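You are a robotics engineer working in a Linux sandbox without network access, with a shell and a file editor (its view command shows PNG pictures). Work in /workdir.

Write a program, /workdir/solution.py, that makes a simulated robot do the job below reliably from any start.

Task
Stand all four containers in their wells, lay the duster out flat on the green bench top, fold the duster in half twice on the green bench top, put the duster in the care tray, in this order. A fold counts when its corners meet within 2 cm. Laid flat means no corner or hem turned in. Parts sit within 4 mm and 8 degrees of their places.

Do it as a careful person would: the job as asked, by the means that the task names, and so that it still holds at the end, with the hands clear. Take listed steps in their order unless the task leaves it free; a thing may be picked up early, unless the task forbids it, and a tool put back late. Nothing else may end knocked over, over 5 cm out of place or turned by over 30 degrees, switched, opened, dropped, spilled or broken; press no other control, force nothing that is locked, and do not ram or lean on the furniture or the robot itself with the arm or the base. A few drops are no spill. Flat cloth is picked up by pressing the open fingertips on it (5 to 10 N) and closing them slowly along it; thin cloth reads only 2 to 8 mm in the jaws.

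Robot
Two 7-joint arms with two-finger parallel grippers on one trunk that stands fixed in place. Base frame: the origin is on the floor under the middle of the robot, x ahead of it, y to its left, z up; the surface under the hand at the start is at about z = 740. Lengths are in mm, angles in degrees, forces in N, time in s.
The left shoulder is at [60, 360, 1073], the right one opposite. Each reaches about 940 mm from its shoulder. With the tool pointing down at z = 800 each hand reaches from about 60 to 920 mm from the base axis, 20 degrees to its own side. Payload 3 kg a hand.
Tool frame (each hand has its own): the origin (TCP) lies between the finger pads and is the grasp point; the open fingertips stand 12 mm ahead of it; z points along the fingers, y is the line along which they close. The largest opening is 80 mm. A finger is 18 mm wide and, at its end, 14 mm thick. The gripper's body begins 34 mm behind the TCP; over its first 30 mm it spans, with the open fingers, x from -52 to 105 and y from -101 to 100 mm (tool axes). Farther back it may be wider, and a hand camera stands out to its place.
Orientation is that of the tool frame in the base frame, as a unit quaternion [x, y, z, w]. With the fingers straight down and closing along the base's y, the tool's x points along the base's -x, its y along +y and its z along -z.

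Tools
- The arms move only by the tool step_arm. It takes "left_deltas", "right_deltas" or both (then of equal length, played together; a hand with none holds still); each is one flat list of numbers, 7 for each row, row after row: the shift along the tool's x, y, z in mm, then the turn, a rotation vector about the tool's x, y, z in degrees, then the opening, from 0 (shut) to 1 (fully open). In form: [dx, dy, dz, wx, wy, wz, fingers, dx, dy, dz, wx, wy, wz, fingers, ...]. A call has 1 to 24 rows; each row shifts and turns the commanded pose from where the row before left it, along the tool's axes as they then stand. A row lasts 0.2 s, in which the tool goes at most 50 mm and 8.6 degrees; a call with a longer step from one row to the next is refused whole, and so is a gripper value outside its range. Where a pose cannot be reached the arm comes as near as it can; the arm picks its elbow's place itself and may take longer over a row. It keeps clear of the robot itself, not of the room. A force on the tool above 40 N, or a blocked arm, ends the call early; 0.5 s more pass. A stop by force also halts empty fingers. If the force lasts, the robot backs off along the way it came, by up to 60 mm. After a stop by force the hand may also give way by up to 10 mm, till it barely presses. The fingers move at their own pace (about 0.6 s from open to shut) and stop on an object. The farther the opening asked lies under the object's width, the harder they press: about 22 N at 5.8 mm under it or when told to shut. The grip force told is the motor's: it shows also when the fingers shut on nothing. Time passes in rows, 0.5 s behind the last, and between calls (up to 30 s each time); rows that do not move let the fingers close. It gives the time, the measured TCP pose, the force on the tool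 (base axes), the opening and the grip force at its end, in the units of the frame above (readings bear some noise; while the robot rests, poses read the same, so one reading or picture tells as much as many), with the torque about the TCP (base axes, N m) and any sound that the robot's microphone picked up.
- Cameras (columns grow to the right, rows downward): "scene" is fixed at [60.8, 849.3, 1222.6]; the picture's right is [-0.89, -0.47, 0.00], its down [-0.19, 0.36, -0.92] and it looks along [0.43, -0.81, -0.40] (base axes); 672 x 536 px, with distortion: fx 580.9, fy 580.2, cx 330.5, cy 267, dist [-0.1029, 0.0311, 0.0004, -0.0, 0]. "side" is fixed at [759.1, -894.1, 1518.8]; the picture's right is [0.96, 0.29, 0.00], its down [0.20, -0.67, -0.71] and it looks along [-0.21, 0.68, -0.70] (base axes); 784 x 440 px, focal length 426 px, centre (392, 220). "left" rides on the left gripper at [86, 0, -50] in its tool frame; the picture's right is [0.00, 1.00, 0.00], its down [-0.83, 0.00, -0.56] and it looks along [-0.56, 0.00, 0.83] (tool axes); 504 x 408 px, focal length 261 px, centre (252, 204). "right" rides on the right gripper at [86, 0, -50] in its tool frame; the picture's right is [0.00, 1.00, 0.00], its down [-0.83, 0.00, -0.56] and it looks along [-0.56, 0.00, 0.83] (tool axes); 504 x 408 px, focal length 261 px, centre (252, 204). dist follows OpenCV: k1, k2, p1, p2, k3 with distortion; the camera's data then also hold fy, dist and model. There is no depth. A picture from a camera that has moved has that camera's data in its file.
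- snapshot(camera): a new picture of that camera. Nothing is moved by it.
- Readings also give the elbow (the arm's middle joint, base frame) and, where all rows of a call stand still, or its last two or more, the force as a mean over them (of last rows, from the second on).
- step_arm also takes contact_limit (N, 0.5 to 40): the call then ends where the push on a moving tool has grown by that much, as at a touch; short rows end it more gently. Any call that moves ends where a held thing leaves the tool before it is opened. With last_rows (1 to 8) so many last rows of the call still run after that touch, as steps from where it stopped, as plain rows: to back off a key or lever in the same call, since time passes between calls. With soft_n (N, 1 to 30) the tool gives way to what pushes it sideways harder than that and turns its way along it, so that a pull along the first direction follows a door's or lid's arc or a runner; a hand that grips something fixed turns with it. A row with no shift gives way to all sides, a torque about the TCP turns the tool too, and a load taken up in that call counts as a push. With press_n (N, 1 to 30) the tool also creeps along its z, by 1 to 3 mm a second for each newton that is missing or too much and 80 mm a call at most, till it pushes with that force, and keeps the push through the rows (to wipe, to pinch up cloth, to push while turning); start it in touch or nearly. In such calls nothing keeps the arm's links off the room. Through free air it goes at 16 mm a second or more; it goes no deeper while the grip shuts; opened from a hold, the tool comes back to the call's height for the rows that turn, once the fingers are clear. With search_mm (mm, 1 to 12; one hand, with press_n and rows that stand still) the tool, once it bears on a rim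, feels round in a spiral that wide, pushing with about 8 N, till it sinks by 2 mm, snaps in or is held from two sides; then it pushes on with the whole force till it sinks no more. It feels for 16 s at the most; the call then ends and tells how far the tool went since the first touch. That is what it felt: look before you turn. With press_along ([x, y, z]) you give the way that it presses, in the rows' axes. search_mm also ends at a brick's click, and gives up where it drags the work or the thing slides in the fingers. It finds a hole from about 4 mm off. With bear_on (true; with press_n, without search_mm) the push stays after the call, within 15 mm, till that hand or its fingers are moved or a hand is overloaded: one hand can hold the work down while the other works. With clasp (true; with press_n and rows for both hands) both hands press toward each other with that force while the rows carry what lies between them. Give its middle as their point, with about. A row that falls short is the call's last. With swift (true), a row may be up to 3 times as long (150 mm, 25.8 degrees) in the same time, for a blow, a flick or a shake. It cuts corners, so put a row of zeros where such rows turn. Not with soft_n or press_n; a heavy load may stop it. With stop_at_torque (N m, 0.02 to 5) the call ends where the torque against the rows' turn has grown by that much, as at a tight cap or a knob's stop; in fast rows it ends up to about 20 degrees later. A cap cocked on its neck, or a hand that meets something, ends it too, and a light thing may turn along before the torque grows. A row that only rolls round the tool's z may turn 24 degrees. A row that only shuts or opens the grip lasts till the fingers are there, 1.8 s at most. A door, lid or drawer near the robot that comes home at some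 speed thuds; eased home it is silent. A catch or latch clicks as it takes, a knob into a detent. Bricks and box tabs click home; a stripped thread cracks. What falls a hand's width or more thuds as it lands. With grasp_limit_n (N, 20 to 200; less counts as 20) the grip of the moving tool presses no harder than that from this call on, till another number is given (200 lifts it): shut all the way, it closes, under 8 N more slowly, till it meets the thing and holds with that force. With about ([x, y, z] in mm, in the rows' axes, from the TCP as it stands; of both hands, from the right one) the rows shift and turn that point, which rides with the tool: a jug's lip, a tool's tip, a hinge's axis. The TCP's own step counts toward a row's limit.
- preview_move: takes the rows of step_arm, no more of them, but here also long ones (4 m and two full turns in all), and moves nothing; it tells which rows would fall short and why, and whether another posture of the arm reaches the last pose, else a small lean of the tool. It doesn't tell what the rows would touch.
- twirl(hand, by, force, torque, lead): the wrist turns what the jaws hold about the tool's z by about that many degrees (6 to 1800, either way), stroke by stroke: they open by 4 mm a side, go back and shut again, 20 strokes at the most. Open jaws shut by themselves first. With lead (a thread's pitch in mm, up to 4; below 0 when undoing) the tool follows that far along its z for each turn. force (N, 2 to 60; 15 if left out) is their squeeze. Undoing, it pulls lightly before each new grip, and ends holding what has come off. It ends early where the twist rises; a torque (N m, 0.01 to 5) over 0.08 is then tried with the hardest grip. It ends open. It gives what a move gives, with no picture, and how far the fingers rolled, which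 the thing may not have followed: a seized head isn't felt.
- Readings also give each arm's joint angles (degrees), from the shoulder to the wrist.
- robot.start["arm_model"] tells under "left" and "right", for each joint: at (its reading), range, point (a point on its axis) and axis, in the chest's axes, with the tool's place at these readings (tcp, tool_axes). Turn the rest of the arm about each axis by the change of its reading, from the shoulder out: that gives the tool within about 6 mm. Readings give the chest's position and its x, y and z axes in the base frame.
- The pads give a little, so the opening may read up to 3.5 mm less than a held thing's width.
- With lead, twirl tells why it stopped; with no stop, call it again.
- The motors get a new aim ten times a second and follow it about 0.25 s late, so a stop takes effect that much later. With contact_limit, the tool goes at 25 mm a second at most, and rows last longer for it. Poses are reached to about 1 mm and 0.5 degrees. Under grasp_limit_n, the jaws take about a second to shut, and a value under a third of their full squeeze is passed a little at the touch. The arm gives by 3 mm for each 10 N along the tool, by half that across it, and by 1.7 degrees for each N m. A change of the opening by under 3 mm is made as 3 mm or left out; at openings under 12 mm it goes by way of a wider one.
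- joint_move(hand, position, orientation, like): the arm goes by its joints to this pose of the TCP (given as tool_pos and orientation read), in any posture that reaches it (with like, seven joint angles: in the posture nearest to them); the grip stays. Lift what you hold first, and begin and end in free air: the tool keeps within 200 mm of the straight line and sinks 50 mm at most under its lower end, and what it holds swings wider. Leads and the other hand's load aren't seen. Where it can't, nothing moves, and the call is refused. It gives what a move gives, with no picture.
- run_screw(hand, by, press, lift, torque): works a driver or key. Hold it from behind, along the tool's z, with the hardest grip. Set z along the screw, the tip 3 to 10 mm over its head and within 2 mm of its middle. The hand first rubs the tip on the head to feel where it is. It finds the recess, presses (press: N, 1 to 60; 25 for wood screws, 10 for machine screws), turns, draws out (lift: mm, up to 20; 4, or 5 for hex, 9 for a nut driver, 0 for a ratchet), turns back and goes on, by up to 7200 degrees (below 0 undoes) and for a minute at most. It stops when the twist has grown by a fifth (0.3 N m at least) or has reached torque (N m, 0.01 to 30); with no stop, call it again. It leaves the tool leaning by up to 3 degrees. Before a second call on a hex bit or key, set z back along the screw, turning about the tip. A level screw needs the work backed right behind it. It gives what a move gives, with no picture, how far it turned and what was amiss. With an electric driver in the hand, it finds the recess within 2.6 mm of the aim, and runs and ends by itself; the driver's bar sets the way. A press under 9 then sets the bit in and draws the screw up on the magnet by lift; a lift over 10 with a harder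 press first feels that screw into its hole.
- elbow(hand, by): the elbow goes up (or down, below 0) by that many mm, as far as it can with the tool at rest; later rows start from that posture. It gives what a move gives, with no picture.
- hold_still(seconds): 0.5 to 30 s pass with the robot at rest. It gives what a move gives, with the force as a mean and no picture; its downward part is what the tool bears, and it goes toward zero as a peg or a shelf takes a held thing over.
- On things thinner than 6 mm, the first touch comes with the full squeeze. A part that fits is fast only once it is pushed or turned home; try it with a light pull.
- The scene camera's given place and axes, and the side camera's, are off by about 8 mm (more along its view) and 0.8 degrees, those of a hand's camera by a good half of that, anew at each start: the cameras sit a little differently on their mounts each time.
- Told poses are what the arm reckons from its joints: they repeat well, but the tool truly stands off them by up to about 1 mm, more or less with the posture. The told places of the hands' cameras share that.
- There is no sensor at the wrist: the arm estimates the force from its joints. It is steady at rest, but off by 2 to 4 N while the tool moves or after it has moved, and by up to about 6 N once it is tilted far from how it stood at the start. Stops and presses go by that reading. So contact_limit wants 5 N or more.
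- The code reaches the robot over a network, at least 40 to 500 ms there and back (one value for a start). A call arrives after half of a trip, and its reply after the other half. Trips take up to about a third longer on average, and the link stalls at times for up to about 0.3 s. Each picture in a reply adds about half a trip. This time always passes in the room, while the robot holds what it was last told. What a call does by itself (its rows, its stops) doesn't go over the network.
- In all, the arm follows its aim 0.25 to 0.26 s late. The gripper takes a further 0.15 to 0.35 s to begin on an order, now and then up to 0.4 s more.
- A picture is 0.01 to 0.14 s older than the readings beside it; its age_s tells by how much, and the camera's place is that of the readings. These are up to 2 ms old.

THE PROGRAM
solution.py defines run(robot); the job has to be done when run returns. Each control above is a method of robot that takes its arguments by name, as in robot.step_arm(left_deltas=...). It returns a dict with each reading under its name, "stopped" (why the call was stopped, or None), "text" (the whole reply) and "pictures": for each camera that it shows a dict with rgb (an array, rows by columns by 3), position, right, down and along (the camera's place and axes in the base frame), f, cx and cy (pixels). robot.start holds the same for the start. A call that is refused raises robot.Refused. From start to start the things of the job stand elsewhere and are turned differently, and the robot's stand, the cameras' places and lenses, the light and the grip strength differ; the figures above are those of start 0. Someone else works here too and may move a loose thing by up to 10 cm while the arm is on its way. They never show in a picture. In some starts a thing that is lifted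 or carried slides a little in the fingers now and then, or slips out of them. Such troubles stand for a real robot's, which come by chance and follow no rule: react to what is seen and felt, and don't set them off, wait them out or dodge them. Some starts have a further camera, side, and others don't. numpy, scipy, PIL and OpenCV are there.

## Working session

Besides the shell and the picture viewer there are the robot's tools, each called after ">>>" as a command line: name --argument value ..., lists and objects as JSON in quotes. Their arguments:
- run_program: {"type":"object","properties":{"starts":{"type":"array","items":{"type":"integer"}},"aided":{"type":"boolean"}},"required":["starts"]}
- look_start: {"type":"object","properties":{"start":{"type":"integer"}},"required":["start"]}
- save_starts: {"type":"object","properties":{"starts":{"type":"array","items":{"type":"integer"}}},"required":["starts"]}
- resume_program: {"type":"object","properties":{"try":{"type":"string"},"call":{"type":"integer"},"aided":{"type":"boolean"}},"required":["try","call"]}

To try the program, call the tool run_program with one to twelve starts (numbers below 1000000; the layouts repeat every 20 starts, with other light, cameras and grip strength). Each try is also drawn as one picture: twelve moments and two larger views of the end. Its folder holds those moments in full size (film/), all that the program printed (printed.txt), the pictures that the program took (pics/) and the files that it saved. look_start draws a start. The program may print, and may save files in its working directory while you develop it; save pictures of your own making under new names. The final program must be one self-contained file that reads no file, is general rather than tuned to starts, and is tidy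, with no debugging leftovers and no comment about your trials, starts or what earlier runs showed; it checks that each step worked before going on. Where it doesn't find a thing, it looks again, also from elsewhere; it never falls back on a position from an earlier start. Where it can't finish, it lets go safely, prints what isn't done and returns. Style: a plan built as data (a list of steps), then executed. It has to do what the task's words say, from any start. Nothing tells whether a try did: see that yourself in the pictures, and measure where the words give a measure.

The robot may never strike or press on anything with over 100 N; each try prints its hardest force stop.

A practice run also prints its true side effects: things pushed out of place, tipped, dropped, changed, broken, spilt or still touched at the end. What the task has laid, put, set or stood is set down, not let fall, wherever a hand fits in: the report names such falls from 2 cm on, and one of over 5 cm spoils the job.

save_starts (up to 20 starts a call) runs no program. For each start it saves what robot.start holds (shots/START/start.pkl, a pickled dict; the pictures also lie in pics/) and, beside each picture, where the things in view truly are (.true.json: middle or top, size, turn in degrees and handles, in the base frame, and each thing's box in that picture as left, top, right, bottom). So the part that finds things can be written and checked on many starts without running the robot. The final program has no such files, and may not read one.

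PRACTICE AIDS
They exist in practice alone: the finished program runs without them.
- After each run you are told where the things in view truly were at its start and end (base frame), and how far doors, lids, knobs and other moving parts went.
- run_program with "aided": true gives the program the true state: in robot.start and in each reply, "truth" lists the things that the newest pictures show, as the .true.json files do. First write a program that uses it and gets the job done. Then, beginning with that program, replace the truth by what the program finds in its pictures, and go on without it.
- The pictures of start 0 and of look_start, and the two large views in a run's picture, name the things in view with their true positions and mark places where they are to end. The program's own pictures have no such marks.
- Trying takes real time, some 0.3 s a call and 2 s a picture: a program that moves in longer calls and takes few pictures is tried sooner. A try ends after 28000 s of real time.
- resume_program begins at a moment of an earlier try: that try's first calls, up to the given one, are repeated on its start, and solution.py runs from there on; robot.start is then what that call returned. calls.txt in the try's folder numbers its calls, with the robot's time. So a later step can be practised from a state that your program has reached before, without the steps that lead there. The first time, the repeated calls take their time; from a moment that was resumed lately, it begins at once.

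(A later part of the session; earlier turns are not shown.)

```bash
cd /workdir; cat src/a_head.py src/b_view.py src/c_things.py
```

```text
"""Stand the containers in their wells, then flatten the duster, fold it twice and lay it in the tray.

Lengths are in mm and angles in degrees, in the base frame unless a name says otherwise.
"""
from collections import Counter
from contextlib import suppress
from dataclasses import dataclass, replace
from functools import partial
from itertools import permutations, product
from typing import Callable

import cv2
import numpy as np
from scipy.ndimage import gaussian_filter1d, map_coordinates, minimum_filter1d
from scipy.optimize import least_squares, minimize
from scipy.spatial.transform import Rotation

HANDS = ("left", "right")
SIDE = {"left": 1, "right": -1}
OTHER = {"left": "right", "right": "left"}
SHOULDER = {hand: np.array([60.0, 360.0 * SIDE[hand], 1073.0]) for hand in HANDS}
CAMERA_ON_TOOL = np.array([86.0, 0.0, -50.0])
FINGERTIP = 12.0
FULL_OPENING = 80.0
WRIST = 228.0                                   # from the TCP back to the wrist
WRIST_REACH = 795.0
WRIST_FOLDED = 375.0                            # nearer to the shoulder than this, the arm cannot press evenly
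YAW_MIDDLE = {"left": -65, "right": 55}         # each hand can turn about 160 degrees either way from here
PARKED_JOINTS = (0, -35, -15, 150, -10, 62, -70)
ELBOW_AHEAD_JOINTS = (-45, 32, 76, 153, -65, 30, 0)
FINGER_ROW = 272                                # below this row the fingers stand in a hand camera's picture
BODY = np.array([[-52.0, -101.0, -150.0], [105.0, 101.0, -34.0]])      # a box round the gripper's body, in tool axes
HULL = np.array([*product(*BODY.T), *product((-60, 60), (-60, 60), [-WRIST - 50])])     # its corners, and the wrist's
UP = np.array([0.0, 0.0, 1.0])

BENCH_Z = 740.0
TRAVEL_Z = BENCH_Z + 150                        # the empty fingers clear everything on the bench
CARRY_Z = BENCH_Z + 122                         # so does a container's foot
HOVER = 110.0
FOOT = 28.0                                     # so much of a held container shows below the fingers
SURVEY_VIEWS = ((150, 1160, 0), (40, 1000, 0), (190, 1000, 90), (60, 1160, 125), (300, 1160, -75), (40, 1000, -75))
CLOTH_SIDE = 316.0
PINCH_OPENING = 64.0
HANGING_Z = 1350.0
HANGS_FROM_CORNER = 335.0                       # the duster hangs this long only from a single corner
SCOOP_TILT = 20.0
STRIP_OVERHANG = 17.0
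PACKET_OVERHANG = 20.0

# The tray in its own frame: x runs from the open bed to the block with the wells.
TRAY_HALF = np.array([150.0, 120.0])
TRAY_CORNERS = TRAY_HALF * [[1, 1], [1, -1], [-1, -1], [-1, 1]]
TRAY_TOP = BENCH_Z + 28
TRAY_FLOOR = BENCH_Z + 8
TRAY_BED = np.array([-31.0, 0.0])
TRAY_BED_HALF = 110.0


@dataclass(frozen=True)
class Container:
    name: str
    parts: tuple        # (bottom height, top height, bottom radius, top radius, colour), from the foot up
    colour: str         # the colour that gives it away
    grip_height: float
    lying_grip: tuple   # to stand it up: the hand's pitch, and the grip's distance from its foot and height over the bench
    well: tuple         # x, y and radius of its well in the tray's frame
    lettering: float = None     # the height of its white lettering, where nothing else tells its top from its foot

    @property
    def radius(self):
        return max(part[2] for part in self.parts)

    @property
    def height(self):
        return self.parts[-1][1]

    def slice(self, low, high):
        """The piece of it between these heights."""
        return replace(self, parts=tuple((max(part[0], low), min(part[1], high), *part[2:])
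                                         for part in self.parts if part[0] < high and part[1] > low))


CONTAINERS = (
    Container("wax stick", ((0, 62, 12, 12, "green"),), "green", 42, (-46, 55, 19), (115, -90.3, 13.2), 39),
    Container("grease tub", ((0, 50, 15, 15, "red"), (50, 60, 15, 15, "grey")), "red", 42, (-49, 51, 22.5), (115, -37.6, 16.2)),
    Container("polish pot", ((0, 21, 22.5, 22.5, "grey"), (21, 53, 23, 23, "blue")), "blue", 38, (-55, 42, 29), (115, 24.5, 24.2)),
    Container("oil bottle", ((0, 23, 16.5, 16.5, "yellow"), (23, 50, 16.5, 16.5, "grey"), (50, 60, 16.5, 16.5, "yellow"),
                             (60, 72, 16.5, 8, "yellow"), (72, 85, 8.3, 8.3, "red"), (85, 100, 3, 2, "red")),
              "red", 84, (-48, 56, 22), (115, 86.9, 17.7)),
)


class Setback(Exception):
    """A step did not go as it should and is to be tried again."""


class Unfolded(Setback):
    """The duster has lost its shape and has to be laid flat anew."""


# ---------------------------------------------------------------- geometry

def norm(v):
    return np.linalg.norm(v, axis=-1)


def unit(v):
    return v / np.maximum(norm(v), 1e-9)[..., None]


def heading(v):
    return np.degrees(np.arctan2(v[1], v[0]))


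def towards(angle):
    return np.array([np.cos(np.radians(angle)), np.sin(np.radians(angle))])


def across(v):
    return np.stack([-v[..., 1], v[..., 0]], -1)


def wrap(angle, middle=0.0, period=360.0):
    return (angle - middle + period / 2) % period - period / 2 + middle


def at(xy, z):
    xy = np.asarray(xy, float)[..., :2]
    return np.concatenate([xy, np.broadcast_to(np.asarray(z, float), xy.shape[:-1])[..., None]], -1)


def turn(axis, angle):
    return Rotation.from_euler(axis, angle, degrees=True)


def attitude(yaw=0.0, pitch=0.0):
    """Fingers down; at yaw 0 the camera is on the robot's side; pitch swings the fingers away from the camera."""
    return turn("z", yaw) * turn("y", 180 - pitch)


def fit_line(points):
    """A point on the line through most of the points, its direction, and which points lie on it."""
    ends = np.random.default_rng(0).integers(len(points), size=(60, 2))
    ends = ends[ends[:, 0] != ends[:, 1]]
    normals = across(unit(points[ends[:, 0]] - points[ends[:, 1]]))
    near = abs(np.einsum("kpi,ki->kp", points[None] - points[ends[:, :1]], normals)) < 1.5
    on_line = near[near.sum(1).argmax()]
    middle = points[on_line].mean(0)
    return middle, np.linalg.svd(points[on_line] - middle, full_matrices=False)[2][0], on_line


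# ---------------------------------------------------------------- pictures

class View:
    """A hand camera's picture, its pose corrected for how the camera sits on its mount, and its colours."""

    def __init__(self, picture, mount, bench_tint=None):
        self.rgb = np.asarray(picture["rgb"], np.float32)
        self.focal = picture["f"]
        self.centre = np.array([picture["cx"], picture["cy"]])
        self.told_place = np.array(picture["position"], float)
        self.told_axes = np.array([picture["right"], picture["down"], picture["along"]], float).T
        self.seat(mount)
        self.sort_colours(bench_tint)

    def seat(self, mount):
        self.place = self.told_place + self.told_axes @ mount[:3]
        self.axes = self.told_axes @ Rotation.from_rotvec(mount[3:], degrees=True).as_matrix()

    def sort_colours(self, tint):
        """Colours are judged against the bench's own, which takes out exposure and cast."""
        logs = np.log(cv2.GaussianBlur(self.rgb, (0, 0), 0.8) + 6)
        chroma = logs[..., ::2] - logs[..., 1:2]
        sample = chroma[::3, ::3].reshape(-1, 2)
        if tint is None:
            tint = np.median(sample[sample[:, 0] < np.percentile(sample[:, 0], 15)], 0)
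        for _ in range(3):
            alike = norm(sample - tint) < 0.06
            if alike.mean() > 0.05:
                tint = np.median(sample[alike], 0)
        self.tint = tint
        u, v = np.moveaxis(chroma - tint, -1, 0)
        bench = np.hypot(u, v) < 0.07
        yellow = (v < -0.11) & (u > 0.02) & (u < 0.25 - 0.25 * v)
        red = (u > 0.5) & (v > -0.25 * u)
        self.masks = {
            "bench": bench, "yellow": yellow, "red": red,
            "wood": (u > 0.24) & (v < 0.03) & ~yellow & ~red,
            "blue": (v > 0.24) & (u < 0.12),
            "green": (u < -0.1) & (v < -0.06),
            "grey": (np.hypot(u - 0.13, v - 0.09) < 0.12) & ~bench,
        }

    def project(self, points):
        local = (np.asarray(points, float) - self.place) @ self.axes
        return self.centre + self.focal * local[..., :2] / np.maximum(local[..., 2:], 1e-3)

    def rays(self, pixels):
        return at((np.asarray(pixels, float) - self.centre) / self.focal, 1.0) @ self.axes.T

    def on_plane(self, pixels, z):
        rays = self.rays(pixels)
        return (self.place + rays * (z - self.place[2]) / np.minimum(rays[..., 2:], -1e-3))[..., :2]

    def shows(self, pixels, margin=3):
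        height, width = self.rgb.shape[:2]
        return (abs(pixels[..., 0] - width / 2) < width / 2 - margin) & (abs(pixels[..., 1] - height / 2) < height / 2 - margin)

    @staticmethod
    def sample(image, pixels):
        where = [pixels[..., 1] - 0.5, pixels[..., 0] - 0.5]
        if image.ndim == 2:
            return map_coordinates(image.astype(np.float32), where, order=1, mode="nearest")
        return np.stack([map_coordinates(image[..., k], where, order=1, mode="nearest") for k in range(3)], -1)

    def find_edges(self, pixels, outward, reach, inside=None, outside=None):
        """Slide each pixel along its normal to the strongest edge; gives the new pixels and the edges' strength.

        With masks given, only edges count that have those colours on their inner and outer side.
        """
        steps = np.arange(-reach - 3, reach + 3.01, 0.5)
        probes = pixels[:, None] + outward[:, None] * steps[:, None]
        slope = norm(gaussian_filter1d(self.sample(self.rgb, probes), 1.6, axis=1, order=1)) * 2
        score = slope[:, 6:-6].copy()
        if inside is not None:
            score *= self.sample(inside, probes[:, :-12]) > 0.5
        if outside is not None:
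            score *= self.sample(outside, probes[:, 12:]) > 0.5
        rows, best = np.arange(len(pixels)), score.argmax(1) + 6
        low, peak, high = (slope[rows, best + k] for k in (-1, 0, 1))
        shift = steps[best] + 0.25 * (low - high) / np.minimum(low - 2 * peak + high, -1e-6)
        found = pixels + outward * shift[:, None]
        valid = (peak >= np.maximum(low, high)) & self.shows(found)
        return found, score.max(1) * valid


def bench_pixels(view):
    """The bench top's points in this picture."""
    mask = cv2.morphologyEx(view.masks["bench"].astype(np.uint8), cv2.MORPH_OPEN, np.ones((5, 5), np.uint8))
    count, labels, stats, _ = cv2.connectedComponentsWithStats(mask)
    rows, columns = np.nonzero(np.isin(labels, [k for k in range(1, count) if stats[k, 4] > 4000]))
    return view.on_plane(np.stack([columns, rows], -1) + 0.5, BENCH_Z)


def bench_edge(view, outward, position):
    """Two pixels far apart on the bench's edge that faces outward, sought near position; None if too little shows."""
    outward = np.array(outward, float)
    line = at(abs(outward) * position + np.outer(np.arange(-1100, 1100, 4), across(outward)), BENCH_Z)
    pixels = view.project(line)
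    normals = across(unit(view.project(line + at(across(outward), 0)) - pixels))
    normals *= np.sign(np.sum(normals * (view.project(line + at(outward, 0)) - pixels), -1))[:, None]
    seen = view.shows(pixels)
    if seen.sum() < 20 or (view.place - line[0])[:2] @ outward > 0:
        return None
    found, strength = view.find_edges(pixels[seen], normals[seen], 18, view.masks["bench"], ~view.masks["bench"])
    found = found[strength > 4]
    if len(found) < 20:
        return None
    middle, direction, on_line = fit_line(found)
    span = np.percentile((found[on_line] - middle) @ direction, [5, 95])
    return middle + np.outer(span, direction) if on_line.sum() >= 20 and np.ptp(span) > 90 else None


# ---------------------------------------------------------------- finding the tray and the containers

def snap_to_edges(view, outline, start, sigma, reaches, find_edges):
    """Adjust a model's values until its outline(values) -> (points, outward points) lies on the picture's edges.

    Gives the values, the outline's pixels, and which of these lie on an edge.
    """
    values = np.array(start, float)
    for reach in reaches:
        points, outer = outline(values)
        pixels = view.project(points)
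        normals = unit(view.project(outer) - pixels)
        found, strength = find_edges(pixels, normals, reach)
        used = view.shows(pixels) & (strength > 3)

        def gaps(trial):
            return np.sum((view.project(outline(trial, values)[0]) - found) * normals, -1)

        fit = least_squares(lambda trial: np.r_[gaps(trial)[used] / 0.5, (trial - start) / sigma], values, loss="cauchy", x_scale=sigma)
        on_edge, values = used & (abs(gaps(fit.x)) < 1), fit.x
    return values, pixels, on_edge


@dataclass
class Tray:
    middle: np.ndarray
    angle: float
    lift: float = 0.0       # how much higher than it is the tray seems in the picture it was fitted to

    def spot(self, local):
        local = np.asarray(local, float)
        return self.middle + local[..., :1] * towards(self.angle) + local[..., 1:2] * towards(self.angle + 90)

    def local(self, xy):
        offset = np.asarray(xy, float)[..., :2] - self.middle
        return np.stack([offset @ towards(self.angle), offset @ towards(self.angle + 90)], -1)

    def distance(self, xy):
        return norm(np.maximum(abs(self.local(xy)) - TRAY_HALF, 0))


def rough_tray(view, area, angles):
    """The best match of the tray's shape with the wood seen inside area = (x0, y0, x1, y1)."""
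    pitch = 3.0
    xs, ys = np.arange(area[0], area[2], pitch), np.arange(area[1], area[3], pitch)
    pixels = view.project(at(np.stack(np.meshgrid(xs, ys, indexing="ij"), -1), TRAY_TOP - 6))
    wood, bench = (view.sample(view.masks[name], pixels) * view.shows(pixels) for name in ("wood", "bench"))
    offsets = np.stack(np.meshgrid(*[np.arange(-70, 71) * pitch] * 2, indexing="ij"), -1)
    best = (-np.inf, None)
    for angle in angles:
        gap = Tray(np.zeros(2), angle).distance(offsets)
        inner, band = (gap == 0).astype(np.float32), ((gap > 0) & (gap < 20)).astype(np.float32)
        score = cv2.filter2D(wood - bench, -1, inner - band, borderType=cv2.BORDER_CONSTANT) / (inner + band).sum()
        i, j = np.unravel_index(score.argmax(), score.shape)
        if score[i, j] > best[0]:
            best = (score[i, j], Tray(np.array([xs[i], ys[j]]), angle))
    return best[1] if best[0] > 0.3 else None


def fit_tray(view, guess, free_wells):
    """The tray's pose from its silhouette and the rims of its empty wells, and how much of those was seen."""
    eye = guess.local(view.place)
    ring = np.stack([towards(a) for a in range(0, 360, 8)])
    local = [np.array(well[:2]) + well[2] * ring for well in free_wells]
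    outward, heights = [ring] * len(local), [np.full(len(ring), TRAY_TOP)] * len(local)
    for normal in np.array([[1, 0], [-1, 0], [0, 1], [0, -1]]):
        side = (normal + np.outer(np.linspace(-0.9, 0.9, 25), across(normal))) * TRAY_HALF
        local.append(side)
        outward.append(np.tile(normal, (len(side), 1)))
        heights.append(np.full(len(side), BENCH_Z if (eye - side[0]) @ normal > 0 else TRAY_TOP))
    local, outward, heights = map(np.concatenate, (local, outward, heights))

    def outline(values, _=None):
        tray = Tray(values[:2], values[2])
        return at(tray.spot(local), heights + values[3]), at(tray.spot(local + outward), heights + values[3])

    def find_edges(pixels, normals, reach):
        rims, wood = len(free_wells) * len(ring), view.masks["wood"]
        return map(np.concatenate, zip(view.find_edges(pixels[:rims], normals[:rims], reach),
                                       view.find_edges(pixels[rims:], normals[rims:], reach, wood, ~wood)))

    start, sigma = np.r_[guess.middle, guess.angle, 0], np.array([10, 10, 3, ((view.place[2] - TRAY_TOP) / 240) ** 2])
    values, pixels, on_edge = snap_to_edges(view, outline, start, sigma, (10, 6, 3, 2), find_edges)
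    bare = cv2.dilate((view.masks["wood"] | view.masks["bench"]).astype(np.uint8), np.ones((5, 5), np.uint8))
    unhidden = view.shows(pixels) & (view.sample(bare, pixels) > 0.5)
    return Tray(values[:2], values[2], values[3]), on_edge.sum() / max(unhidden.sum(), 50)


def fit_mount(views, front, end, tray):
    """How a camera sits on its mount, from how its views disagree about the bench's edges and the tray.

    Gives the mount and where this camera then sees the front edge and the left end.
    """
    edges, trays = [], []
    for view in views:
        for axis, outward, position in ((0, (-1, 0), front), (1, (0, 1), end)):
            pixels = bench_edge(view, outward, position)
            if pixels is not None:
                edges.append((view, axis, pixels))
        if view.shows(view.project(at(tray.spot(TRAY_CORNERS * 0.6), TRAY_TOP))).all():
            seen, share = fit_tray(view, tray, [container.well for container in CONTAINERS])
            if share > 0.6:
                trays.append((view, view.project(at(seen.spot(TRAY_CORNERS), TRAY_TOP + seen.lift))))
    if sum(axis == 0 for _, axis, _ in edges) < 4:
        raise Setback("the bench's front edge was not seen often enough")
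    start = np.r_[np.zeros(6), front, end, tray.middle, tray.angle]

    def misfit(values):
        for view in views:
            view.seat(values[:6])
        errors = [view.on_plane(pixels, BENCH_Z)[:, axis] - values[6 + axis] for view, axis, pixels in edges]
        errors += [(view.on_plane(pixels, TRAY_TOP) - Tray(values[8:10], values[10]).spot(TRAY_CORNERS)).ravel() / 1.5
                   for view, pixels in trays]
        return np.r_[np.concatenate(errors) / 0.6, (values - start) / [4, 4, 5, 0.5, 0.5, 0.5, 30, 30, 30, 30, 10]]

    values = least_squares(misfit, start, loss="soft_l1", f_scale=2).x
    return values[:6], values[6], values[7]


def rings(foot, axis, heights, radii, count=36):
    """Circles about a container's axis, and the outward direction at each of their points."""
    first = unit(np.cross(axis, [0.6, 0.64, 0.48]))
    angles = np.linspace(0, 2 * np.pi, count, endpoint=False)[:, None]
    spokes = np.cos(angles) * first + np.sin(angles) * np.cross(axis, first)
    return foot + np.asarray(heights, float)[:, None, None] * axis + np.asarray(radii, float)[:, None, None] * spokes, spokes


def surface(container, foot, axis):
    return np.vstack([rings(foot, axis, np.linspace(*part[:2], 4), np.linspace(*part[2:4], 4), 16)[0].reshape(-1, 3)
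                      for part in container.parts])


def colour_match(view, container, foot, axis):
    """How well the picture's colours agree with the container in this pose: 1 at best, about 0 on bare bench."""
    parts = sorted(container.parts, key=lambda part: part[0] * np.sign((view.place - foot) @ axis))
    hulls = [view.project(rings(foot, axis, part[:2], part[2:4], 16)[0].reshape(-1, 3)) for part in parts]
    low, high = (np.clip(bound, 0, view.rgb.shape[1::-1]).astype(int)
                 for bound in (np.min(hulls, (0, 1)) - 5, np.max(hulls, (0, 1)) + 6))
    if (high - low).min() < 8:
        return 0.0
    drawing = np.zeros((high - low)[::-1], np.uint8)
    for number, hull in enumerate(hulls, 1):
        cv2.fillConvexPoly(drawing, cv2.convexHull(((hull - low - 0.5) * 8).astype(np.int32)), number, shift=3)
    window = np.s_[low[1]:high[1], low[0]:high[0]]
    hits = sum(view.masks[part[4]][window][drawing == number].sum() for number, part in enumerate(parts, 1))
    fringe = (cv2.dilate(drawing, np.ones((7, 7), np.uint8)) > 0) & (drawing == 0)
    spill = view.masks[container.colour][window][fringe].sum()
    return (hits - spill) / max(cv2.contourArea(cv2.convexHull(np.concatenate(hulls).astype(np.float32))), (drawing > 0).sum(), 1)


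def fit_container(view, container, pose, start, sigma, up_to=np.inf):
    """Fit the values of pose(values) -> (foot, axis): by colours first, then by the silhouette of its round body."""
    start, sigma, shape = np.array(start, float), np.array(sigma, float), container.slice(0, up_to)
    simplex = np.vstack([start, start + np.diag(sigma / 2)])
    rough = minimize(lambda values: -colour_match(view, shape, *pose(values)), start, method="Nelder-Mead",
                     options={"initial_simplex": simplex, "xatol": 0.5, "fatol": 0.01, "maxfev": 90})
    if -rough.fun < 0.4:
        return rough.x, -rough.fun
    top = max(part[1] for part in shape.parts if part[3] > container.radius - 1)
    heights = np.linspace(0, top, 16)

    def outline(values, seen_at=None):
        foot, axis = pose(values if seen_at is None else seen_at)
        points, spokes = rings(foot, axis, heights, [container.radius] * len(heights), 72)
        facing = np.sum((view.place - points[0]) * spokes, -1) > 0
        keep = np.zeros(points.shape[:2], bool)
        keep[:, facing != np.roll(facing, 1)] = True
        keep[0, facing] = True
        keep[-1, ~facing] = top == container.height
        points, spokes = rings(*pose(values), heights, [container.radius] * len(heights), 72)
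        return points[keep], (points + spokes)[keep]

    return snap_to_edges(view, outline, rough.x, sigma, (3, 2), view.find_edges)[0], -rough.fun


@dataclass
class Sighting:
    foot: np.ndarray
    axis: np.ndarray
    match: float

    @property
    def stands(self):
        return self.axis[2] > 0.9

    def middle(self, container):
        return self.foot + self.axis * container.height / 2


def is_reversed(views, container, seen):
    """Whether the lettering shows at the wrong end."""
    def contrast(height):
        points, spokes = rings(seen.foot, seen.axis, height + np.arange(-3, 4), [container.radius] * 7)
        facing = [points[np.sum(unit(view.place - points) * spokes, -1) > 0.5] for view in views]
        return sum(view.sample(view.rgb, view.project(shown)).min(-1).std() for view, shown in zip(views, facing) if len(shown))

    return container.lettering is not None and contrast(container.lettering) < contrast(container.height - container.lettering)


def guesses(view, container, floor):
    """The ways in which the container may stand or lie on a floor of this height, by this picture."""
    count, _, stats, middles = cv2.connectedComponentsWithStats(view.masks[container.colour].astype(np.uint8))
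    blobs = [k for k in np.argsort(-stats[:, 4]) if k and stats[k, 4] >= 12][:4]
    marked = max((part for part in container.parts if part[4] == container.colour), key=lambda part: part[2])
    level = (marked[0] + marked[1]) / 2

    def standing(values):
        return at(values, floor), UP

    def lying(values):
        axis = at(towards(values[2]), 0)
        return at(values, floor + container.radius) - level * axis, axis

    for pixel in middles[blobs] + 0.5:
        values, match = fit_container(view, container, standing, view.on_plane(pixel, floor + level), [8, 8])
        yield Sighting(*standing(values), match)
        if match < 0.85:
            xy = view.on_plane(pixel, floor + container.radius)
            angle = max(range(0, 360, 20), key=lambda a: colour_match(view, container, *lying([*xy, a])))
            values, match = fit_container(view, container, lying, [*xy, angle], [8, 8, 20])
            yield Sighting(*lying(values), match - 0.08)


def find_again(view, container, seen):
    """The container near where it was seen, at the same height and slant."""
    def pose(values):
        axis = turn("z", values[2] * (not seen.stands)).apply(seen.axis)
        return seen.foot + at(values, 0) + (seen.axis - axis) * container.height / 2, axis

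    values, match = fit_container(view, container, pose, np.zeros(3), [8, 8, 12])
    return Sighting(*pose(values), match)


def settle_on(views, container, candidates):
    """The sighting that suits all of these pictures best; it may lean, or lie on top of something."""
    def match(foot, axis):
        return np.mean([colour_match(view, container, foot, axis) for view in views])

    best = max((replace(seen, match=match(seen.foot, seen.axis)) for seen in candidates), key=lambda seen: seen.match)

    def pose(values):
        axis = unit(best.axis + values[3:])
        return best.foot + values[:3] + (best.axis - axis) * container.height / 2, axis

    free = minimize(lambda values: -match(*pose(values)), np.zeros(6), method="Nelder-Mead",
                    options={"initial_simplex": np.vstack([np.zeros(6), np.diag([5, 5, 10, 0.25, 0.25, 0.25])]), "maxfev": 400})
    if -free.fun > best.match + 0.07:
        best = Sighting(*pose(free.x), -free.fun)
    if not best.stands and is_reversed(views, container, best):
        best = Sighting(best.foot + best.axis * container.height, -best.axis, best.match)
    return best
```

```bash
cd /workdir; cat src/e_arms.py src/f_bench.py
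```

```text
# ---------------------------------------------------------------- moving the arms

@dataclass
class Pose:
    """Where a hand is to go; what is left out stays as it is."""
    place: np.ndarray = None
    attitude: Rotation = None
    opening: float = None

    def shifted(self, shift):
        return Pose(self.place + shift, self.attitude, self.opening)


def stretch(hand, pose):
    """How far the wrist is from the shoulder."""
    return norm(pose.place - pose.attitude.apply([0, 0, WRIST]) - SHOULDER[hand])


def leaning(hand, pose):
    """The pose with the fingers leant away from the shoulder as far as it takes to reach it."""
    axis = at(-across(unit((pose.place - SHOULDER[hand])[:2])), 0)
    for angle in range(0, 32, 2):
        leant = Pose(pose.place, Rotation.from_rotvec(axis * angle, degrees=True) * pose.attitude, pose.opening)
        if stretch(hand, leant) < WRIST_REACH:
            break
    return leant


def yaw_of(hand, rotation):
    return wrap(heading(rotation.apply([0, 1, 0])) - 90, YAW_MIDDLE[hand])


def between(hand, start, end, share):
    """A pose part of the way; the hand turns the way round that its wrist allows."""
    yaws = [yaw_of(hand, pose.attitude) for pose in (start, end)]
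    first, last = (turn("z", -yaw) * pose.attitude for yaw, pose in zip(yaws, (start, end)))
    lean = first * Rotation.from_rotvec((first.inv() * last).as_rotvec() * share)
    return Pose(start.place + (end.place - start.place) * share, turn("z", np.interp(share, (0, 1), yaws)) * lean, end.opening)


class Arms:
    def __init__(self, robot):
        self.robot = robot
        self.reading = dict(robot.start)
        self.opening = {hand: FULL_OPENING for hand in HANDS}
        self.wall = np.inf

    def pose(self, hand):
        return Pose(np.array(self.reading[hand + "_tool_pos"], float),
                    Rotation.from_quat(self.reading[hand + "_orientation"]), self.opening[hand])

    def place(self, hand):
        return self.pose(hand).place

    def width(self, hand):
        return self.reading[hand + "_grip_width"]

    def holds(self, hand):
        return self.opening[hand] == 0 and self.width(hand) > 0.6

    def call(self, tool, **arguments):
        reply = getattr(self.robot, tool)(**arguments)
        self.reading.update(reply)
        return reply

    def play(self, tracks, **options):
        """Run whole poses, one for each row and hand; gives the reason if the robot stopped early."""
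        rows = {}
        for hand, track in tracks.items():
            rows[hand] = [[*a.attitude.inv().apply(b.place - a.place),
                           *(a.attitude.inv() * b.attitude).as_rotvec(degrees=True), b.opening / FULL_OPENING]
                          for a, b in zip([self.pose(hand)] + track, track)]
        for first in range(0, len(track), 24):
            deltas = {hand + "_deltas": np.ravel(rows[hand][first:first + 24]).tolist() for hand in rows}
            stopped = self.call("step_arm", **deltas, **options)["stopped"]
            self.opening.update({hand: tracks[hand][:first + 24][-1].opening for hand in tracks})
            if stopped:
                return stopped
        return None

    def off_wall(self, pose):
        """The pose drawn back as far as it takes to clear the wall, and higher up what is mounted on it."""
        room = np.interp(pose.place[2], (TRAVEL_Z, TRAVEL_Z + 150), (4, 30))
        return pose.shifted([min(self.wall - room - pose.place[0] - pose.attitude.apply(HULL)[:, 0].max(), 0), 0, 0])

    def tracks(self, ways, step, rest):
        """Cut the hands' ways into rows; the ways' legs are run together."""
        tracks = {hand: [self.pose(hand)] for hand in ways}
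        for leg in zip(*ways.values()):
            ends, rows = {}, 0
            for hand, wish in zip(ways, leg):
                start = tracks[hand][-1]
                ends[hand] = Pose(*(old if new is None else new for old, new in zip(vars(start).values(), vars(wish).values())))
                tenth = between(hand, start, ends[hand], 0.1)
                rows = max(rows, norm(ends[hand].place - start.place) / step, ends[hand].opening != start.opening,
                           np.degrees((start.attitude.inv() * tenth.attitude).magnitude()) * 10 / 7.8)
            shares = np.linspace(0, 1, int(np.ceil(rows - 1e-6)) + 1)[1:]
            for hand in ways:
                start = tracks[hand][-1]
                tracks[hand] += [self.off_wall(between(hand, start, ends[hand], share)) for share in shares]
        return {hand: (track[1:] or track) + track[-1:] * rest for hand, track in tracks.items()}

    def move(self, ways, step=45, rest=0, slack=8):
        """Move along the ways, hand -> poses, by so many mm a row, and make sure that the hands got there."""
        for _ in range(2):
            tracks = self.tracks(ways, step, rest)
            stopped = self.play(tracks)
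            if stopped:
                raise Setback(stopped)
            short = [hand for hand in ways if norm(self.place(hand) - tracks[hand][-1].place) > slack]
            if not short:
                return
            ways = {hand: track[-1:] for hand, track in tracks.items()}
        raise Setback(f"the {short[0]} hand fell short of {ways[short[0]][0].place.round()}")

    def go(self, hand, *poses, **options):
        self.move({hand: poses}, **options)

    def rise(self, hands, by, step=30):
        self.move({hand: [Pose(self.place(hand) + UP * by)] for hand in hands}, step, slack=np.inf)

    def arch(self, hand, goal, height=TRAVEL_Z):
        """A way up clear of everything on the bench, across with room to turn, and down to the goal."""
        def raised(place, room=-np.inf):
            return np.array([min(place[0], self.wall - room), place[1], max(place[2], height)])

        return [Pose(raised(self.place(hand))), Pose(raised(self.place(hand), 160)),
                replace(goal, place=raised(goal.place, 160)), Pose(raised(goal.place)), goal]

    def travel(self, goals, height=TRAVEL_Z, rest=0):
        for hand in goals:
            if self.opening[hand] > 0 and self.is_awkward(hand, 0, 45):
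                self.park(hand)
        self.move({hand: self.arch(hand, goal, height) for hand, goal in goals.items()}, rest=rest)

    def is_awkward(self, hand, roll, slack):
        """Whether the wrist is bent backward or the upper arm rolled so far that the elbow gets into the other arm's way."""
        joints = self.reading[hand + "_joint angles"]
        return abs(joints[2] - roll) > slack or joints[5] < 0

    def park(self, hand):
        """Take the empty hand aside, and give its arm a plain posture again."""
        goal = Pose(np.array([400.0, SIDE[hand] * 520, 1060]), attitude(-SIDE[hand] * 60), FULL_OPENING)
        if norm(self.place(hand) - goal.place) > 20:
            self.move({hand: self.arch(hand, goal)}, slack=np.inf)
        if self.is_awkward(hand, PARKED_JOINTS[2], 18) and not self.change_posture(hand, goal, PARKED_JOINTS):
            self.call("elbow", hand=hand, by=200)

    def change_posture(self, hand, goal, joints):
        """Go to the goal through free air, in the posture nearest to these joint angles; tells whether that can be done."""
        try:
            self.call("joint_move", hand=hand, position=goal.place.tolist(), orientation=goal.attitude.as_quat().tolist(), like=list(joints))
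        except self.robot.Refused:
            return False
        return True

    def touch(self, hand, shift, force=6):
        """Move by shift at most, gently, and tell whether the hand met something."""
        return bool(self.play(self.tracks({hand: [Pose(self.place(hand) + shift)]}, 5, 0), contact_limit=force))

    def shut_pressing(self, hands, force):
        """Press the open fingertips on what is under them and shut them slowly along it."""
        for _ in range(3):
            openings = {hand: np.interp(range(16), (7, 13), (min(self.opening[hand], self.width(hand)), 0)) for hand in hands}
            tracks = {hand: [replace(self.pose(hand), opening=opening) for opening in openings[hand]] for hand in hands}
            if not self.play(tracks, press_n=force):
                return
            self.opening.update({hand: self.width(hand) for hand in hands})



# ---------------------------------------------------------------- knowing the bench

def camera_pose(camera, yaw, pitch):
    rotation = attitude(yaw, pitch)
    return Pose(np.array(camera, float) - rotation.apply(CAMERA_ON_TOOL), rotation, FULL_OPENING)


class Job(Arms):
    """The arms, and what they have seen and done so far."""

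    def __init__(self, robot):
        super().__init__(robot)
        self.mounts = {hand: np.zeros(6) for hand in HANDS}
        self.tints = dict.fromkeys(HANDS)
        self.front = self.end = self.tray = self.duster_at = self.packet_angle = None
        self.stowed = []
        self.scene = {}                             # where the containers that are still out were last seen
        self.chance = np.random.default_rng(0)      # varies a choice, so that a second try differs from the first

    def picture(self, hand):
        return View(self.call("snapshot", camera=hand)["pictures"][hand], self.mounts[hand], self.tints[hand])

    def viewpoint(self, hand, xy, height=420, yaw=0):
        """A pose from which the camera has xy in the middle of its free view, from as nearly above as can be."""
        back = unit(SHOULDER[hand][:2] - xy)
        for distance in range(0, 600, 10):
            slant = np.degrees(np.arctan2(-distance * back @ towards(yaw), height))
            pose = camera_pose(at(xy + back * distance, BENCH_Z + height), yaw, slant - 22)
            if stretch(hand, pose) < WRIST_REACH and pose.place[0] < self.wall - 200:
                break
        return pose

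    def look(self, hand, xy, height=420):
        self.travel({hand: self.viewpoint(hand, np.array(xy, float), height)}, rest=1)
        return self.picture(hand)

    def look_with_both(self, poses):
        self.travel(poses, rest=1)
        return {hand: self.picture(hand) for hand in HANDS}

    def track_tray(self, view):
        """Update the tray's pose from this picture; gives how far it is from where it was thought to be."""
        known = self.tray
        wells = [container.well for container in CONTAINERS if container not in self.stowed]
        tray, share = fit_tray(view, known, wells)
        if share < 0.45:
            rough = rough_tray(view, (*known.middle - 330, *known.middle + 330), known.angle + np.arange(-40, 41, 4))
            tray, share = fit_tray(view, rough, wells) if rough else (None, 0)
        if share < 0.3:
            raise Setback("the tray is not in sight")
        self.tray = tray
        return norm(tray.spot(TRAY_CORNERS) - known.spot(TRAY_CORNERS)).max()

    def see_tray(self):
        for shift in (0, 120, -120):
            try:
                view = self.look("right", self.tray.middle + [0, shift], 360)
                self.track_tray(view)
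                return view
            except Setback as setback:
                trouble = setback
        raise trouble

    def see_duster(self, hand=None, z=BENCH_Z + 2):
        """The duster's outline; the camera follows it up until all of it is in the picture."""
        others = [np.array([self.front + 250, y]) for y in (self.middle_y(260), self.end - 150, self.tray.middle[1])]
        cloth = None
        for height in (420, 440, 460, 460, 460):
            looker = hand or ("left" if self.duster_at[1] > 40 else "right")
            if not hand:
                self.park(OTHER[looker])
            view = self.look(looker, self.duster_at, height)
            try:
                cloth = Cloth(view, z)
            except Setback:
                self.duster_at = others[0]
                others = others[1:] + others[:1]
                continue
            self.duster_at = (cloth.outline.min(0) + cloth.outline.max(0)) / 2
            if cloth.whole or height == 460:
                return cloth
        raise Setback("the duster is not in sight")

    def middle_y(self, room, least=0.0):
        """Where to work: before the robot's middle, but with so much room to the tray."""
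        return max(least, self.tray.spot(TRAY_CORNERS)[:, 1].max() + room)

    def well(self, container):
        return self.tray.spot(container.well[:2])

    def obstacles(self, sightings=()):
        """Points on the tray, on the containers in it, and on the sighted ones, given as (container, sighting)."""
        rim = np.linspace(TRAY_CORNERS, np.roll(TRAY_CORNERS, 1, 0), 50).reshape(-1, 2)
        block = np.stack(np.meshgrid(np.arange(80, 150, 8), np.arange(-120, 121, 8)), -1).reshape(-1, 2)
        return np.vstack([at(self.tray.spot(np.vstack([rim, rim * 0.93, block])), TRAY_TOP),
                          *(surface(container, at(self.well(container), TRAY_FLOOR), UP) for container in self.stowed),
                          *(surface(container, seen.foot, seen.axis) for container, seen in sightings)])

    def clearance(self, pose, obstacles):
        """How far the fingers and the gripper's body stay from the obstacles, and the body from bench and wall."""
        inner = pose.opening / 2
        boxes = np.array([BODY, [[-9, inner, -34], [9, inner + 18, FINGERTIP]], [[-9, -inner - 18, -34], [9, -inner, FINGERTIP]]])
        local = pose.attitude.inv().apply(obstacles - pose.place)
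        gaps = norm(np.maximum(np.maximum(boxes[:, :1] - local, local - boxes[:, 1:]), 0))
        corners = pose.place + pose.attitude.apply(HULL)
        return min(gaps.min(), self.wall - 8 - corners[:, 0].max(), corners[:, 2].min() - BENCH_Z)

    def let_go(self):
        """Set down whatever the hands hold, gently, and take them out of the way."""
        self.play({hand: [self.pose(hand)] * 5 for hand in HANDS})
        holding = sorted((hand for hand in HANDS if self.holds(hand)), key=lambda hand: self.place(hand)[2])
        if len(holding) == 2 and self.place(holding[1])[2] - self.place(holding[0])[2] > 60:
            self.go(holding.pop(0), Pose(opening=FULL_OPENING), rest=2)
        for hand in HANDS:
            if hand not in holding:
                self.park(hand)
        if holding and len(self.stowed) == len(CONTAINERS):
            self.put_down_duster(holding)
        elif holding:
            self.touch(holding[0], at([0, 0], BENCH_Z + 14 - self.place(holding[0])[2]))
            self.play(self.tracks({holding[0]: [Pose(opening=min(self.width(holding[0]) + 24, FULL_OPENING))]}, 30, 2))
        for hand in holding:
            self.park(hand)

    def put_down_duster(self, hands):
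        """Lower the duster that these hands hold and let it go; if it hangs, draw it out well on the bench."""
        middle = np.mean([self.place(hand) for hand in hands], 0)
        landing = np.array([np.clip(middle[0], self.front + 170, self.front + 250), self.middle_y(170, -120)])
        hangs, ways = middle[2] > BENCH_Z + 130, {}
        for hand in hands:
            place, upright = self.place(hand), attitude(yaw_of(hand, self.pose(hand).attitude))
            over = place + at(landing - middle[:2], 0) * hangs + [0, 130 * (len(hands) - 1) * hangs, 0]
            down = at(over + [0, 220 * (2 - len(hands)) * hangs, 0], min(place[2], TRAY_TOP + 20))
            ways[hand] = [Pose(at(over, min(place[2], 1130))), leaning(hand, Pose(down, upright)), Pose(opening=FULL_OPENING)]
        self.play(self.tracks(ways, 30, 3))
        self.rise(hands, 150)


def survey(job):
    """Find the bench's edges and the tray, and learn from several views of them how the hand cameras sit."""
    views = job.look_with_both({hand: camera_pose([400, SIDE[hand] * 260, 1160], 0, -22) for hand in HANDS})
    bench = np.vstack([bench_pixels(view) for view in views.values()])
    if len(bench) < 20000:
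        raise Setback("the bench is not in sight")
    front, end = np.percentile(bench[:, 0], 0.2), np.percentile(bench[:, 1], 99.8)

    views = job.look_with_both({hand: job.viewpoint(hand, np.array([front + 220, y])) for hand, y in (("left", end - 200), ("right", -330))})
    job.tints = {hand: view.tint for hand, view in views.items()}
    job.wall = np.percentile(bench_pixels(views["left"])[:, 0], 99.7)
    tray = rough_tray(views["right"], (front - 30, -800, job.wall, 100), range(-24, 25, 4))
    if tray is None:
        raise Setback("the tray is not in sight")
    tray = fit_tray(views["right"], tray, [container.well for container in CONTAINERS])[0]

    lanes = {"left": max(end - 140, 200), "right": min(tray.middle[1] + 60, -200)}
    shots = [views]
    for inward, z, yaw in SURVEY_VIEWS:
        shots.append(job.look_with_both({hand: camera_pose([min(front + inward, 720 if yaw < 0 else 620), y, z], -SIDE[hand] * yaw, -22)
                                         for hand, y in lanes.items()}))
    fits = {hand: fit_mount([views[hand] for views in shots], front, end, tray) for hand in HANDS}
    job.mounts = {hand: fit[0] for hand, fit in fits.items()}
    job.front, job.end = np.mean([fit[1] for fit in fits.values()]), fits["left"][2]
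    job.tray = tray
    job.track_tray(shots[0]["right"])
    job.duster_at = np.array([job.front + 250, job.middle_y(200)])
```

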